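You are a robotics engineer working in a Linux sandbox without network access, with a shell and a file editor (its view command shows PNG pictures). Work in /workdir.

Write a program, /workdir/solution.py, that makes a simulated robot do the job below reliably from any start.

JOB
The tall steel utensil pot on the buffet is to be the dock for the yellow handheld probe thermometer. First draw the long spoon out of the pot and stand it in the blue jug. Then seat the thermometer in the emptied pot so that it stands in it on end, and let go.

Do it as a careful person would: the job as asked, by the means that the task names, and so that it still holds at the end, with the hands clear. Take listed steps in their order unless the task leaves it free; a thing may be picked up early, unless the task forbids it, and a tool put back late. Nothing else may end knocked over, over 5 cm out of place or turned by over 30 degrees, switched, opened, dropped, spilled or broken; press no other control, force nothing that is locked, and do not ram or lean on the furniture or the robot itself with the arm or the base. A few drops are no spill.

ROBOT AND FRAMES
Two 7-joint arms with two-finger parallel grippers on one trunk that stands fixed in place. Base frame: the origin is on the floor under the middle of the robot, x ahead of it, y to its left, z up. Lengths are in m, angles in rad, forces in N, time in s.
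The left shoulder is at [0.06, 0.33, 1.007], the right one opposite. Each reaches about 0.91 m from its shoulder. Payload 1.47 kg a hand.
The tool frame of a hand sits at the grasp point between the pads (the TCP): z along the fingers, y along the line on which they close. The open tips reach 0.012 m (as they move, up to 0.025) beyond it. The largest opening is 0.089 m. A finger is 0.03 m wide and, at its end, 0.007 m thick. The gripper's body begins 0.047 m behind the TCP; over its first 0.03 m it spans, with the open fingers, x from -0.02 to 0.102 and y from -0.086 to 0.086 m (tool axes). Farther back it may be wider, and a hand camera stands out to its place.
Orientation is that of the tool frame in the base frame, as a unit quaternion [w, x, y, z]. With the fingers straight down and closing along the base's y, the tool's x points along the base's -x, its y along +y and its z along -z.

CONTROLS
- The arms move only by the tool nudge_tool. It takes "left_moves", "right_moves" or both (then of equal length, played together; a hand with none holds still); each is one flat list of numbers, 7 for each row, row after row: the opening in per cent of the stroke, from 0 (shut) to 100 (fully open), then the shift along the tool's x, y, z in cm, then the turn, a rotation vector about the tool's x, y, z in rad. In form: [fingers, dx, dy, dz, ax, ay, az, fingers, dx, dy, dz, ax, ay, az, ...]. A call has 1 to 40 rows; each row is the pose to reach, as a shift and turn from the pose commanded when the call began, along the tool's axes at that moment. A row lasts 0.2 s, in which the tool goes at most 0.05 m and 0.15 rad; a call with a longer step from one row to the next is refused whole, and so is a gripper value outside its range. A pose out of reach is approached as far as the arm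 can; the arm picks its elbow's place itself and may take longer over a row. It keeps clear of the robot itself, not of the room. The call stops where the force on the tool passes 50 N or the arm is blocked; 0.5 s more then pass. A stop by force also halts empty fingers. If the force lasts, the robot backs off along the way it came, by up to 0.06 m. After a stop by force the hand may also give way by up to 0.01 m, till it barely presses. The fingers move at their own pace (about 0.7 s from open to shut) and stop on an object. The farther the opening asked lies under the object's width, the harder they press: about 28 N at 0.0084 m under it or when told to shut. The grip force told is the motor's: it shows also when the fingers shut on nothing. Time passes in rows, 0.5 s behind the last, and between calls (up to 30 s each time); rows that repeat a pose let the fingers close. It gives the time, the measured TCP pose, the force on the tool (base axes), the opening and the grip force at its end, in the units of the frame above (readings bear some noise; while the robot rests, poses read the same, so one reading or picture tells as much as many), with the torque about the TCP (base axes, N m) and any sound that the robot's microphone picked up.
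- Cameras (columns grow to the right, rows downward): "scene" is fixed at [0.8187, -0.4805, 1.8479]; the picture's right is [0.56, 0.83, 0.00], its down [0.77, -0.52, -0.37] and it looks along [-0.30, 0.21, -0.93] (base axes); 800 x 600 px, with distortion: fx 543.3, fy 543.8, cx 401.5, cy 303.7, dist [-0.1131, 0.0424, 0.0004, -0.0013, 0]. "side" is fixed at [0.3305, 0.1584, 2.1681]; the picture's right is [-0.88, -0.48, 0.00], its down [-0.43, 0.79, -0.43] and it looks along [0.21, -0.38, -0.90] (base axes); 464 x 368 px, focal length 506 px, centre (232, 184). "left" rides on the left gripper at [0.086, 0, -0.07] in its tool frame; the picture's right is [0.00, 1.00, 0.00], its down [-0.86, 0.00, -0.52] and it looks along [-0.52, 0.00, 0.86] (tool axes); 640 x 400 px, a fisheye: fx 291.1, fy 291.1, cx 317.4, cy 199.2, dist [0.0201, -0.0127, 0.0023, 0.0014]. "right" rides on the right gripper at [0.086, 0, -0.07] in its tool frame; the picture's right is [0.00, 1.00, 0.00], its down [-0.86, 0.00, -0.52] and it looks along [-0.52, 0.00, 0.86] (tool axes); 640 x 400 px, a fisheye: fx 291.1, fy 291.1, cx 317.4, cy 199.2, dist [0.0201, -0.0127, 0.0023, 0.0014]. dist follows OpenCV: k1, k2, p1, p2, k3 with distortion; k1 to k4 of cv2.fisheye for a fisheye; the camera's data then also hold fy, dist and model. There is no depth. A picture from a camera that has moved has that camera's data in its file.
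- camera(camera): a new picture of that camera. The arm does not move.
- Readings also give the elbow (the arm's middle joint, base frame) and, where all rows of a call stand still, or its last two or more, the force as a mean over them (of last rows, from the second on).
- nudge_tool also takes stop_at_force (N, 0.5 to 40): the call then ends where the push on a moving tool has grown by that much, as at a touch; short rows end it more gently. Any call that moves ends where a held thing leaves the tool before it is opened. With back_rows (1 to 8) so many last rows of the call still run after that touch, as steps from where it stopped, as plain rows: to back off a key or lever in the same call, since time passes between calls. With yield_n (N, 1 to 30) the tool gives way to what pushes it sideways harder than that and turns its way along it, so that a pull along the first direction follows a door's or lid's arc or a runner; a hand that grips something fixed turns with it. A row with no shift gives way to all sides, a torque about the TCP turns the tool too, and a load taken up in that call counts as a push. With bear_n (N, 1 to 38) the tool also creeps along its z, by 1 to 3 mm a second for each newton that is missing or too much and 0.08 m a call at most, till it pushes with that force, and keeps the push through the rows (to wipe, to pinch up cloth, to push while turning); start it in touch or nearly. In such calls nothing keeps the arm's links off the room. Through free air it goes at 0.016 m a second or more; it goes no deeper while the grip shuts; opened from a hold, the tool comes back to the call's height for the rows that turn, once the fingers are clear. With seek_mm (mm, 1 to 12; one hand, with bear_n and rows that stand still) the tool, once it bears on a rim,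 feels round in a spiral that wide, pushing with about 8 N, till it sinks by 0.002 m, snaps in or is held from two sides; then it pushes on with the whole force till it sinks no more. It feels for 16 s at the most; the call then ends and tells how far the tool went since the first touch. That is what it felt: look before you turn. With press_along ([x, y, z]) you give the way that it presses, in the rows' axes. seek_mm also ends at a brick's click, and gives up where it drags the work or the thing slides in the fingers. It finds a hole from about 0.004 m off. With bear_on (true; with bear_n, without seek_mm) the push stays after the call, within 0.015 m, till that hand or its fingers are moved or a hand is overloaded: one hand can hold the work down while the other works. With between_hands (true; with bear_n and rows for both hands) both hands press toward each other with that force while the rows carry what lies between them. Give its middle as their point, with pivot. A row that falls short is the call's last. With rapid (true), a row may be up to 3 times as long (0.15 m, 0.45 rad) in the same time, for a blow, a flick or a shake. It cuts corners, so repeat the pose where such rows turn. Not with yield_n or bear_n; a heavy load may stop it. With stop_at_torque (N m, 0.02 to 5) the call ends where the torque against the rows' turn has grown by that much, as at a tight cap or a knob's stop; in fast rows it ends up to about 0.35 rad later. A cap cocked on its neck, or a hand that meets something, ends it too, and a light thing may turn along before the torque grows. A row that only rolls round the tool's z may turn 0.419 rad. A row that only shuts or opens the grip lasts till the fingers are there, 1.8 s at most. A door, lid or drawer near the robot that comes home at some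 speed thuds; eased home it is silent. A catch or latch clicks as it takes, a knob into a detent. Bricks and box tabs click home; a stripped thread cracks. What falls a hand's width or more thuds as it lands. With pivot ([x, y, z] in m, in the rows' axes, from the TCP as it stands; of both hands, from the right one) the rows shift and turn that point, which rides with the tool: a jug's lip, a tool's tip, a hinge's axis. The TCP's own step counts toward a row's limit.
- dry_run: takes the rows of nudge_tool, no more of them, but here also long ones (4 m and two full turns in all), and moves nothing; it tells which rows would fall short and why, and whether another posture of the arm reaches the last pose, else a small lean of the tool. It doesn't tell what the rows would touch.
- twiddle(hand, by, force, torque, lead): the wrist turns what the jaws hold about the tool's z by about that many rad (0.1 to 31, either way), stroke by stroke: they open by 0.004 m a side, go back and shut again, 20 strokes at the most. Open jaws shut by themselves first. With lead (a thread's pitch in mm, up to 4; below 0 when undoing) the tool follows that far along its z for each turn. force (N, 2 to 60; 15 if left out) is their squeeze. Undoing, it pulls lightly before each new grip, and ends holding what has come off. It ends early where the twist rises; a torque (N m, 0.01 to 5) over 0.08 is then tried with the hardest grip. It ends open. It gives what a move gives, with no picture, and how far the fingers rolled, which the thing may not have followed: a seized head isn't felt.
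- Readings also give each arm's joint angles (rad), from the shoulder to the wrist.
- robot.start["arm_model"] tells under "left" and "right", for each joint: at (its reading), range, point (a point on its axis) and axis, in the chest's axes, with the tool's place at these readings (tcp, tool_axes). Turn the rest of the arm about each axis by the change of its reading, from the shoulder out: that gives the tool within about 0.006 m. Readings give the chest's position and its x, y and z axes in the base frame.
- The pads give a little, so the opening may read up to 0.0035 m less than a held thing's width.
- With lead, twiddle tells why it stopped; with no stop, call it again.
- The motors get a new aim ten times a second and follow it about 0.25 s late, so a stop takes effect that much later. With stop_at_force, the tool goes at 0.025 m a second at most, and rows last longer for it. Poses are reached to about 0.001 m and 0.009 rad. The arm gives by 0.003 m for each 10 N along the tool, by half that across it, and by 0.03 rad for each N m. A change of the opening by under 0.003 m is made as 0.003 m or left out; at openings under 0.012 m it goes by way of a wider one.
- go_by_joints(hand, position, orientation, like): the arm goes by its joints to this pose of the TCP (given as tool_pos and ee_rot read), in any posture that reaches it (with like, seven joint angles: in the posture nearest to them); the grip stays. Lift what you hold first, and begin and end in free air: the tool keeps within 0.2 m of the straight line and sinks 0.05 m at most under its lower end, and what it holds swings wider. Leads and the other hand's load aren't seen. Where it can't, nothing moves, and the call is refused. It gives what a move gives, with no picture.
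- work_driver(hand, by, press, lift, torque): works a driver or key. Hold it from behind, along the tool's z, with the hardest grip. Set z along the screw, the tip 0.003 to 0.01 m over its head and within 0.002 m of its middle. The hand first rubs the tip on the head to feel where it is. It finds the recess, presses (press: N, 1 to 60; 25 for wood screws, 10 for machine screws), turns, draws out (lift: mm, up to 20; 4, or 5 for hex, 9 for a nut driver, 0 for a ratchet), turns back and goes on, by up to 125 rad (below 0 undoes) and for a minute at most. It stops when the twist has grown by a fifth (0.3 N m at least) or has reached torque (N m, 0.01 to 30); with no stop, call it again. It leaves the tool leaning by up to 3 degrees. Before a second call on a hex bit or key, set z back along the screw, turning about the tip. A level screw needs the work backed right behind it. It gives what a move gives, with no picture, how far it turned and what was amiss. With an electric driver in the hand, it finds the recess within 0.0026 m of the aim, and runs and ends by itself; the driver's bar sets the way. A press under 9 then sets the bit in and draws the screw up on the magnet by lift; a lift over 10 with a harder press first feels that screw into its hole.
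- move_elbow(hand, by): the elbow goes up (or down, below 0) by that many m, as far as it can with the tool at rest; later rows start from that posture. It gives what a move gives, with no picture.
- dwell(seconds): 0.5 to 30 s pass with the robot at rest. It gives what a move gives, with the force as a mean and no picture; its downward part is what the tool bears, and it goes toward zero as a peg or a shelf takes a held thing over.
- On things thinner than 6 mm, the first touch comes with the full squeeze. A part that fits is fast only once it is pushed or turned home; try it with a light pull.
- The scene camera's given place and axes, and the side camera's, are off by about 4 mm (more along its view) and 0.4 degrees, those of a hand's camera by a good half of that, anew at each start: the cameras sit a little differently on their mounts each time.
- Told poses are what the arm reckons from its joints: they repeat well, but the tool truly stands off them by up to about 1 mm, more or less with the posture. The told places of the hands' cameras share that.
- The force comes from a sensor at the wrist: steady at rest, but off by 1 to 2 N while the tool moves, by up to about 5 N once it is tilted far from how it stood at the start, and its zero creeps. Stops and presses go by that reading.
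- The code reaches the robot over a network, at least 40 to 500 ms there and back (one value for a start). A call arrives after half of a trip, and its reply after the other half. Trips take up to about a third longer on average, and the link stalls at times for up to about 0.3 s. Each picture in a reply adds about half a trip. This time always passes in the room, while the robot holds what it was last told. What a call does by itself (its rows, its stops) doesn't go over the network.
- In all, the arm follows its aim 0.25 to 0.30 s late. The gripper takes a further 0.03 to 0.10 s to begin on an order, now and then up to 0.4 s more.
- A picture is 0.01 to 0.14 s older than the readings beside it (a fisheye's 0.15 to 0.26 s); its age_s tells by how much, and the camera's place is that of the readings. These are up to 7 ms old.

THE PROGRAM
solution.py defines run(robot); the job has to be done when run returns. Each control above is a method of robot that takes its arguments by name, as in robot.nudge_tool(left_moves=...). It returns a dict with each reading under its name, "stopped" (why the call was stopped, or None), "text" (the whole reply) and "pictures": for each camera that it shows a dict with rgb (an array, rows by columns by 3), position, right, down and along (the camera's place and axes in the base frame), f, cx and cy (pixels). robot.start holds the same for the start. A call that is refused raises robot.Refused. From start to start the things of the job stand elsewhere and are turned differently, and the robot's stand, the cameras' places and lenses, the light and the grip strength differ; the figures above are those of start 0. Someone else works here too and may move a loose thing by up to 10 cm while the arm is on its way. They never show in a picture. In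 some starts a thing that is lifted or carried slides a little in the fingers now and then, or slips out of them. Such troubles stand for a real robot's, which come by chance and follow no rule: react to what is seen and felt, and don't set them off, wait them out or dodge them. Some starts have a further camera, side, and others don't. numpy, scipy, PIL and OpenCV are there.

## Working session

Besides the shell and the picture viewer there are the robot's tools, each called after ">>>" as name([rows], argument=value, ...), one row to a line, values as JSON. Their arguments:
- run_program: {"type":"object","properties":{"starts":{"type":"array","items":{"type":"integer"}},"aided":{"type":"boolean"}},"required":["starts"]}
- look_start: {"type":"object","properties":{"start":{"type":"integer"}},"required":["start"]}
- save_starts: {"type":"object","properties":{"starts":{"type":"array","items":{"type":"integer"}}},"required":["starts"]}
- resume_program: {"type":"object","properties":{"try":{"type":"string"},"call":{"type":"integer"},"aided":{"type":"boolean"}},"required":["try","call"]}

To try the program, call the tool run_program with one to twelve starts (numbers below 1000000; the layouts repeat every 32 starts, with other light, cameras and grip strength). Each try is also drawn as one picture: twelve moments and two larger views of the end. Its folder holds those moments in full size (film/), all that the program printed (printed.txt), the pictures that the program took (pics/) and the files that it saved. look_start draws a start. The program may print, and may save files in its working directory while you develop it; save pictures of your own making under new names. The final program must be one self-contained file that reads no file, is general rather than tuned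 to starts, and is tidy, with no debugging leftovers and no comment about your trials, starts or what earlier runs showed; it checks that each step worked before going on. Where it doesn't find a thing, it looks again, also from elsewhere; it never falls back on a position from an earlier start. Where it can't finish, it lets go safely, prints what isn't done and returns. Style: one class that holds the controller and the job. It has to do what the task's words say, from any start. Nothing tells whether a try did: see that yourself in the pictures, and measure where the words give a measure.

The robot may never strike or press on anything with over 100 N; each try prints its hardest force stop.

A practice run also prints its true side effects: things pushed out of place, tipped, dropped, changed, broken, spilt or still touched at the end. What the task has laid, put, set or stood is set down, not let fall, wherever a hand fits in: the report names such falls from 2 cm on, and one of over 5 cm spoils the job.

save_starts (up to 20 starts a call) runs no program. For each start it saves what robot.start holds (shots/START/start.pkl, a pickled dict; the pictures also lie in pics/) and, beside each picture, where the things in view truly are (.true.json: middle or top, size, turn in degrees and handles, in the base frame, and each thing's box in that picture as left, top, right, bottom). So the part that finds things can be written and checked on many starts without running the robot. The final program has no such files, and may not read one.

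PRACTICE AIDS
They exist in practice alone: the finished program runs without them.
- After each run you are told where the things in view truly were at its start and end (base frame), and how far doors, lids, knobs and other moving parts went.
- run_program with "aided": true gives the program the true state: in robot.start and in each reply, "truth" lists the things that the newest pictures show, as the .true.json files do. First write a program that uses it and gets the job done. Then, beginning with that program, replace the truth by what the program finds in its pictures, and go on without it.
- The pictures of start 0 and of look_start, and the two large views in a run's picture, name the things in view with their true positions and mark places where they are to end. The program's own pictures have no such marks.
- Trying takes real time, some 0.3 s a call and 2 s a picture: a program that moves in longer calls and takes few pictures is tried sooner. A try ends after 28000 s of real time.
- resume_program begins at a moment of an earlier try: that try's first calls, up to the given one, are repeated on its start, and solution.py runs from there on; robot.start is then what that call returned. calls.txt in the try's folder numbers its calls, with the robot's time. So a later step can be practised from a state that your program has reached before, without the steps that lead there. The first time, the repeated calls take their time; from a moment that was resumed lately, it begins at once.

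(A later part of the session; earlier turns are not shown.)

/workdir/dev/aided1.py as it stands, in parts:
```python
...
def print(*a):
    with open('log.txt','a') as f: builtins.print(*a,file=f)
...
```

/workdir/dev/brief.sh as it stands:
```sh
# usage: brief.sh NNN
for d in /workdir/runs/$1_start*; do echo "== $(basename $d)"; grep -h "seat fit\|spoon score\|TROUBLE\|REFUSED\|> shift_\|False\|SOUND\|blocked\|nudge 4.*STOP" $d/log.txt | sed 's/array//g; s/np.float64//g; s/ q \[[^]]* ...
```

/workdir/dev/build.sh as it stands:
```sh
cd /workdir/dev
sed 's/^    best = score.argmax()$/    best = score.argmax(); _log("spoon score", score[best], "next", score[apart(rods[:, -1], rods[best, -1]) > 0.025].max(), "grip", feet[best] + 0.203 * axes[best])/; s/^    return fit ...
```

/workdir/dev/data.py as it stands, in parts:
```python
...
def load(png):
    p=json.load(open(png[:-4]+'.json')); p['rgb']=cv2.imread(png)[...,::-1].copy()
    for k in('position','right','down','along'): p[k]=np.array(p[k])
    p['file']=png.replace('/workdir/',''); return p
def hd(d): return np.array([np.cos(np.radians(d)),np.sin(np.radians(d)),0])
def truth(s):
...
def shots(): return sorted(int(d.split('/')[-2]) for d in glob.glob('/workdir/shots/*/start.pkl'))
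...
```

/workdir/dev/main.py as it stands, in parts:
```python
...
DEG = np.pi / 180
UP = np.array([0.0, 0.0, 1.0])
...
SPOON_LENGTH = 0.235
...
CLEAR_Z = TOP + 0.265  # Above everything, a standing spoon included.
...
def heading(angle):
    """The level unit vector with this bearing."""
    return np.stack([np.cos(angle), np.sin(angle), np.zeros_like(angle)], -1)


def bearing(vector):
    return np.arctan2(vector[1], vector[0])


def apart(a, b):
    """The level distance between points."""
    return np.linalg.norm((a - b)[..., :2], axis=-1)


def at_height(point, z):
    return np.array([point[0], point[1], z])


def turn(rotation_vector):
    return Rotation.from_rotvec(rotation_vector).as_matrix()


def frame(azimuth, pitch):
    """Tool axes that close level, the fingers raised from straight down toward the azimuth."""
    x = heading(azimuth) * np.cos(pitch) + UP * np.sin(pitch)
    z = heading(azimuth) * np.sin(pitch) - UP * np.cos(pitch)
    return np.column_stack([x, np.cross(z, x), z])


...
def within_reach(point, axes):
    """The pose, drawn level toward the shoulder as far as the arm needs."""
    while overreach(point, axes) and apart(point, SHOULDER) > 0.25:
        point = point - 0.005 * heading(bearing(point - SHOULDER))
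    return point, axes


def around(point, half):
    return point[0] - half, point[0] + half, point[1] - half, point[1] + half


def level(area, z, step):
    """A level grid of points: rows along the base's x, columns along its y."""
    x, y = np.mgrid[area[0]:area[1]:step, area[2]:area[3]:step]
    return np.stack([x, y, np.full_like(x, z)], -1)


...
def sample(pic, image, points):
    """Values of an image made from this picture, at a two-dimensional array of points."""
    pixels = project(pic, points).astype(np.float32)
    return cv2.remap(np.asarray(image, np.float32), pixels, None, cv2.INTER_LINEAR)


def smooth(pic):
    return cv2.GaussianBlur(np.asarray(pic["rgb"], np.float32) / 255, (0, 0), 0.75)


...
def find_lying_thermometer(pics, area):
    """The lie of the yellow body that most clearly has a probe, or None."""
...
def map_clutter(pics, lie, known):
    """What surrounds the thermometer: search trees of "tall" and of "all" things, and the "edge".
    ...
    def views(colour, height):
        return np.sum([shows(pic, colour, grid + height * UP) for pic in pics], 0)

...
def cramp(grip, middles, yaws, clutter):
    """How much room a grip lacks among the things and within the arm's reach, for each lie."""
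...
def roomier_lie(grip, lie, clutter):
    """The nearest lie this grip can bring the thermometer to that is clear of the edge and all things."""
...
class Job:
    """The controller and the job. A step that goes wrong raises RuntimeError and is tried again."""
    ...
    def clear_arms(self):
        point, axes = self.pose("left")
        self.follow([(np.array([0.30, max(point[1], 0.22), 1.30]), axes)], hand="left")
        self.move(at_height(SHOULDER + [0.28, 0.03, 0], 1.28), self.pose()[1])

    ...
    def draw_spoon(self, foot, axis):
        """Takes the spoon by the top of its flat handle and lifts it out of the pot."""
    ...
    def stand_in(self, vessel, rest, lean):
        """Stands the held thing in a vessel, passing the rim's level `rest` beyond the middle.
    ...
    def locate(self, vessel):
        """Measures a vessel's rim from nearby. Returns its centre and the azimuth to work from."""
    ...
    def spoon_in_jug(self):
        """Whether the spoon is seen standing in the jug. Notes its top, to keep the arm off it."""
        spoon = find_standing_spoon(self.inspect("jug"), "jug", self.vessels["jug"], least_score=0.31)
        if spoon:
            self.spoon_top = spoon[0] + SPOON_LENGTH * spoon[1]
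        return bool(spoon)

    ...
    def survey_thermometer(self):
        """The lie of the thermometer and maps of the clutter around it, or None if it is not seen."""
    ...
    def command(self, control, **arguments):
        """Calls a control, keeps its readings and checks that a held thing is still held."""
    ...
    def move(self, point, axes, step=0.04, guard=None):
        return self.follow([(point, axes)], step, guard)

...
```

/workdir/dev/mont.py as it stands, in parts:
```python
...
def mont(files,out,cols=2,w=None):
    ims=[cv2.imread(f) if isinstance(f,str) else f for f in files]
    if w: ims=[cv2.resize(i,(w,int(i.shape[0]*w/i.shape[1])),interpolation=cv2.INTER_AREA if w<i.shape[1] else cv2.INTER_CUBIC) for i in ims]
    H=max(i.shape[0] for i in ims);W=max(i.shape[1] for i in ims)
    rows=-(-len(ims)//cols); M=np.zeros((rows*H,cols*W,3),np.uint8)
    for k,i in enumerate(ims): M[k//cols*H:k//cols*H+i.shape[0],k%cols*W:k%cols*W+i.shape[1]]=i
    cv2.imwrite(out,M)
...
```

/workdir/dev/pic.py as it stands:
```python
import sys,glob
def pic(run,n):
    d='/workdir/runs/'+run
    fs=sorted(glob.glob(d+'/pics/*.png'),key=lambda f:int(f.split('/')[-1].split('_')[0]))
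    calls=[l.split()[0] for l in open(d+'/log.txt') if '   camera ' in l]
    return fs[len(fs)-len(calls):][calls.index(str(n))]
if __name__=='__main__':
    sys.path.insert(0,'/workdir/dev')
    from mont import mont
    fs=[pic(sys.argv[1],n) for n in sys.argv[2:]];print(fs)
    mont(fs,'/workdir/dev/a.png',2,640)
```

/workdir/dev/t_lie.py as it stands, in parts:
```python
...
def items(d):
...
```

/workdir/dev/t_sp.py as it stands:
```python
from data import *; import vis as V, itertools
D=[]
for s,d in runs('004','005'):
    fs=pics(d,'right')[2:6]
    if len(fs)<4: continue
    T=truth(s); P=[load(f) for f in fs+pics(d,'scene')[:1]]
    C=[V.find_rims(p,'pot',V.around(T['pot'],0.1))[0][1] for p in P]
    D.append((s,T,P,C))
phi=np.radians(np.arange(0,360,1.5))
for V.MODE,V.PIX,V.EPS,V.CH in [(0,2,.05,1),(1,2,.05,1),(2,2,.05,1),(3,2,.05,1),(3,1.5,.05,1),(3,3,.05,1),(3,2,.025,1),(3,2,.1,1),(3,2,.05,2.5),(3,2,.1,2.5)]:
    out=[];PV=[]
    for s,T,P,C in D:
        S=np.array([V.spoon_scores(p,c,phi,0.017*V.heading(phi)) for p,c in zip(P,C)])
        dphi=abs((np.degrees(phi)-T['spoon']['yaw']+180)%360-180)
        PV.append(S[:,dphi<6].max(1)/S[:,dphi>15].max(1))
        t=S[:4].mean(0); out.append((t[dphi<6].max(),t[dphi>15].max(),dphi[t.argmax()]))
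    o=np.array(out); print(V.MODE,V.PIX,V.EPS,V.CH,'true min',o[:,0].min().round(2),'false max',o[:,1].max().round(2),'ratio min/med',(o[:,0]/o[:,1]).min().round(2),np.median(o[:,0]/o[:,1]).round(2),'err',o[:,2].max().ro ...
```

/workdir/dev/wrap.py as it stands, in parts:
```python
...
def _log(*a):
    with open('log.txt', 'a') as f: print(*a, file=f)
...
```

```bash
cd /workdir && cat dev/data.py dev/mont.py; cat dev/t_map.py | head -40; cat dev/t_sp2.py | head -50; ls runs/030_start28/pics | head -5
```

```text
import json,glob,os,cv2,numpy as np
np.set_printoptions(precision=3,suppress=True,linewidth=200)
def load(png):
    p=json.load(open(png[:-4]+'.json')); p['rgb']=cv2.imread(png)[...,::-1].copy()
    for k in('position','right','down','along'): p[k]=np.array(p[k])
    p['file']=png.replace('/workdir/',''); return p
def hd(d): return np.array([np.cos(np.radians(d)),np.sin(np.radians(d)),0])
def truth(s):
    T={}
    for f in glob.glob(f'/workdir/shots/{s%32}/pics/*.true.json'):
        for t in json.load(open(f))['things']: T[t['name']]=t
    sp=T['long spoon']
    pot=np.array(T['utensil pot']['top']) if 'utensil pot' in T else np.array(sp['centre'])-0.035*hd(sp['yaw'])
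    jug=np.array(T['spare jug']['top']) if 'spare jug' in T else np.array(T['enamel jug']['centre'])+0.023*hd(T['enamel jug']['yaw'])
    pot[2]=1.06;jug[2]=1.05
    return dict(pot=pot,jug=jug,spoon=sp,th=T['probe thermometer'])
def shots(): return sorted(int(d.split('/')[-2]) for d in glob.glob('/workdir/shots/*/start.pkl'))
def runs(*pre): return [(int(d.split('start')[-1]),d) for p in pre for d in sorted(glob.glob(f'/workdir/runs/{p}_start*'))]
def pics(d,cam): return sorted(glob.glob(f'{d}/pics/*_{cam}.png'))
import cv2,sys,numpy as np
def mont(files,out,cols=2,w=None):
    ims=[cv2.imread(f) if isinstance(f,str) else f for f in files]
    if w: ims=[cv2.resize(i,(w,int(i.shape[0]*w/i.shape[1])),interpolation=cv2.INTER_AREA if w<i.shape[1] else cv2.INTER_CUBIC) for i in ims]
    H=max(i.shape[0] for i in ims);W=max(i.shape[1] for i in ims)
    rows=-(-len(ims)//cols); M=np.zeros((rows*H,cols*W,3),np.uint8)
    for k,i in enumerate(ims): M[k//cols*H:k//cols*H+i.shape[0],k%cols*W:k%cols*W+i.shape[1]]=i
    cv2.imwrite(out,M)
if __name__=='__main__': mont(sys.argv[4:],sys.argv[1],int(sys.argv[2]),int(sys.argv[3]) or None)
from data import *; import main as V, sys
from mont import mont
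ims=[]
for d in sys.argv[1:]:
    P=[load(f) for f in pics('../runs/'+d,'right')[:24]]
    k=[i for i,p in enumerate(P) if abs(p['position'][2]-1.332)<0.004 and abs(p['along'][2]+0.988)<0.004][:3]
    views=[P[i] for i in k]; lie=V.find_lying_thermometer(views[-1],V.BUFFET)
    C=V.map_clutter(views,lie,np.array([[2,2,0.]])); tall,cov=C['tall'],C['all']
    A=V.around(lie[0],0.3); g=V.level(A,0.9,0.0015); im=(V.sample(views[-1],V.smooth(views[-1]),g)[...,::-1]*255).astype(np.uint8).copy()
    px=lambda q:(int((q[1]-A[2])/.0015),int((q[0]-A[0])/.0015))
    for q in cov.data: cv2.circle(im,px(q),0,(255,255,0),-1)
    for q in tall.data: cv2.circle(im,px(q),1,(0,0,255),-1)
    p,R=V.grip_pose(V.END_GRIP,lie)
    for b in V.HAND: cv2.circle(im,px(p+R@b[:3]),int(b[3]/.0015),(0,255,0),1)
    cv2.putText(im,'%s %.3f'%(d,V.cramp(V.END_GRIP,*lie,C)),(5,390),0,.6,(255,255,255),2)
    g=V.END_GRIP if V.cramp(V.END_GRIP,*lie,C)<=0 else min(V.SHIFTING_GRIPS,key=lambda g:V.cramp(g,*lie,C)); l2=V.roomier_lie(g,lie,C); d2=V.heading(l2[1])
    cv2.line(im,px(l2[0]-.05*d2),px(l2[0]+.17*d2),(255,255,255),1); cv2.line(im,px(l2[0]-.05*d2),px(l2[0]+.05*d2),(255,255,255),4)
    if g is not V.END_GRIP:
        p,R=V.grip_pose(g,lie)
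        for b in V.HAND: cv2.circle(im,px(p+R@b[:3]),int(b[3]/.0015),(255,0,255),1)
    ims.append(im[:400,:400])
    if len(sys.argv)<=7: ims.append(P[k[-1]+1]['rgb'][:,120:520,::-1])
mont(ims,'a.png',4)
exec(open('t_sp.py').read().split('phi=np')[0])
from mont import mont; import time
V.MODE,V.PIX,V.EPS,V.CH=2,2,.07,1.5
f=np.mgrid[-.04:.041:.008,-.024:.025:.008].reshape(2,-1).T; f=f[np.hypot(*f.T)<0.041]
ph=np.radians(np.arange(0,360,2.)); PH=np.repeat(ph,len(f)); F=np.tile(f,(len(ph),1))
foot=F[:,:1]*V.heading(PH)+F[:,1:]*V.heading(PH+np.pi/2)
rim=0.0425*V.heading(PH); ax=V.unit(rim-foot+[0,0,0.156]); G=foot+ax*0.205
ims=[]
for s,T,P,C in D:
    t0=time.time()
    S=np.array([V.spoon_scores(p,c,PH,foot) for p,c in zip(P[:4],C)])
    g=0.0487*hd(T['spoon']['yaw']); e=np.linalg.norm((G-g)[:,:2],axis=1); o=[]
    for w in ([0,0,1,0],[1,0,2,0],[0,1,2,1],[1,1,3,1]):
        t=np.average(S,0,w); k=t.argmax(); o.append('%.2f/%.2f %4.1f'%(t[e<0.007].max(),t[e>0.022].max(),e[k]*1000))
    print(s,' | '.join(o),round(time.time()-t0,1))
    im=(V.sample(P[2],V.smooth(P[2],.5),V.level(V.around(C[2],.1),1.06,.001))[...,::-1]**.7*255).astype(np.uint8); ims.append(im)
mont(ims,'a.png',7)
000_left.json
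000_left.png
000_right.json
000_right.png
000_scene.json
```

```bash
cd /workdir && cat > solution.py <<'E'
import numpy as np
def run(robot):
    s=robot.start
    print(s['time_s'], s['right_tool_pos'], s['right_ee_rot'], s['right_ft_force'])
    for c in ('right','scene'):
        r=robot.camera(camera=c)
        t=r['truth']
        if isinstance(t,dict): t=t['things']
        print([(x['name'],x.get('centre',x.get('top')),x.get('yaw'),x.get('tilt')) for x in t if 'pouch' in x['name'] or 'probe' in x['name']])
E
```

```text
(no output)
```

>>> resume_program(try="029_start28", call=291, aided=true)

```text
start 28: the program ran to its end; ended at 363 s after 2 calls; force stops 0; side effects: probe is still touched; picture: runs/031_start28/film.png
truly, at the start (base frame, m): long spoon middle [0.819, -0.026, 1.02], turned -151.0 degrees; spare jug top [0.446, -0.148, 0.905], turned -52.0 degrees; probe thermometer middle [0.396, -0.269, 0.909], turned 9.0 degrees; utensil pot top [0.85, -0.009, 0.904], turned -171.0 degrees; margarine tub lid middle [0.468, 0.169, 0.961], turned -66.0 degrees; enamel jug middle [0.432, -0.13, 0.975], turned -52.0 degrees; thermometer button middle [0.312, -0.283, 0.921], slid to -0.0 (shut 0.0, open 0.003); cheese slice middle [0.349, 0.189, 0.927], turned 66.0 degrees; margarine tub middle [0.468, 0.169, 0.933], turned -66.0 degrees; cream cheese tub lid middle [0.468, 0.264, 0.981], turned -75.0 degrees; cheese slice middle [0.351, 0.187, 0.918], turned -12.0 degrees; cheese slice middle [0.361, 0.2, 0.921], turned 14.0 degrees; cheese slice middle [0.349, 0.209, 0.924], turned 40.0 degrees; cheese slice middle [0.353, 0.187, 0.909], turned -90.0 degrees; cheese slice middle [0.347, 0.207, 0.915], turned -38.0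 degrees; cheese slice middle [0.36, 0.204, 0.912], turned -64.0 degrees
truly, at the end (base frame, m): long spoon middle [0.456, -0.116, 1.02], turned -116.0 degrees; spare jug top [0.446, -0.148, 0.905], turned -52.0 degrees; probe thermometer middle [0.514, -0.337, 0.935], turned -19.0 degrees; utensil pot top [0.85, -0.009, 0.904], turned -171.0 degrees; thermometer button middle [0.434, -0.31, 0.946], slid to -0.0 (shut 0.0, open 0.003); bread tongs middle [0.556, -0.392, 0.907], turned -5.0 degrees; bread tongs arm middle [0.561, -0.373, 0.907], turned to -0.0 degrees (shut 0.0, open 14.0); jam pouch middle [0.621, -0.269, 0.977], turned -81.0 degrees; enamel jug middle [0.432, -0.13, 0.975], turned -52.0 degrees; jam pouch middle [0.671, -0.256, 0.977], turned -81.0 degrees; wooden caddy middle [0.669, -0.256, 0.93], turned -75.0 degrees; banana bread piece middle [0.577, -0.54, 0.925], turned -131.0 degrees; jam pouch middle [0.721, -0.242, 0.977], turned -81.0 degrees; banana bread piece middle [0.536, -0.585, 0.925], turned -135.0 degrees; banana bread piece middle [0.615, -0.575, 0.925], turned -127.0 degrees; banana bread piece middle [0.496, -0.629, 0.925], turned -133.0 degrees
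truly, parts that move: thermometer button slides from 0 (shut) to 3 (open) mm: -0 at the start, -0 to -0 on the way, -0 at the end; bread tongs arm turns from 0 (shut) to 14 (open) degrees: -0 at the start, -0 to -0 on the way, -0 at the end; toaster lever slides from 0 (shut) to 76 (open) mm: -0 at the start, -0 to -0 on the way, -0 at the end; toaster browning dial turns from 0 (shut) to 250 (open) degrees: 100 at the start, 100 to 100 on the way, 100 at the end
363.0 [0.4704, -0.3215, 0.9518] [0.001, 0.167, 0.986, -0.002] [-0.1, 0.2, -0.4]
[('probe thermometer', [0.514, -0.337, 0.934], -19.0, 0), ('jam pouch', [0.621, -0.269, 0.977], -81.0, 0), ('jam pouch', [0.671, -0.256, 0.977], -81.0, 0), ('jam pouch', [0.721, -0.242, 0.977], -81.0, 0)]
[('probe thermometer', [0.514, -0.337, 0.935], -19.0, 0), ('jam pouch', [0.621, -0.269, 0.977], -81.0, 0), ('jam pouch', [0.671, -0.256, 0.977], -81.0, 0), ('jam pouch', [0.721, -0.242, 0.977], -81.0, 0)]
```

```bash
cd /workdir && cp dev/main.py solution.py && cd dev && cat > t_map2.py <<'E'
from data import *; import main as V, sys, re
from mont import mont
from pic import pic
def survey_views(run):
    L=open(f'/workdir/runs/{run}/log.txt').read().split('\n'); out=[]; cams=[]
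    for l in L:
        if '   camera right' in l: cams.append(l.split()[0])
        if l.startswith('< survey_thermometer'): out.append(cams[-3:])
    return [[load(pic(run,n)) for n in c] for c in out]
def draw(views,name):
    lie=V.find_lying_thermometer(views,V.BUFFET)
    C=V.map_clutter(views,lie,np.array([[2,2,0.]])); tall,cov=C['tall'],C['all']
    A=V.around(lie[0]+[.12,0,0],0.3); g=V.level(A,0.9,0.001); im=(V.sample(views[-1],V.smooth(views[-1]),g)[...,::-1]*255).astype(np.uint8).copy()
    raw=im.copy()
    px=lambda q:(int((q[1]-A[2])/.001),int((q[0]-A[0])/.001))
    for q in cov.data: cv2.circle(im,px(q),0,(255,255,0),-1)
    for q in tall.data: cv2.circle(im,px(q),1,(0,0,255),-1)
    cv2.putText(im,'%s %.3f'%(name,V.cramp(V.END_GRIP,*lie,C)),(5,590),0,.6,(255,255,255),2)
    g=V.END_GRIP if V.cramp(V.END_GRIP,*lie,C)<=0 else min(V.SHIFTING_GRIPS,key=lambda g:V.cramp(g,*lie,C)); l2=V.roomier_lie(g,lie,C); d2=V.heading(l2[1])
    cv2.line(im,px(l2[0]-.05*d2),px(l2[0]+.17*d2),(255,255,255),1); cv2.line(im,px(l2[0]-.05*d2),px(l2[0]+.05*d2),(255,255,255),4)
    return raw[:600,:600],im[:600,:600]
if __name__=='__main__':
    ims=[]
    for d in sys.argv[1:]: ims+=draw(survey_views(d)[0],d)
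    mont(ims,'a.png',2)
E
python3 t_map2.py 030_start28
```

```text
(no output)
```

View /workdir/dev/a.png

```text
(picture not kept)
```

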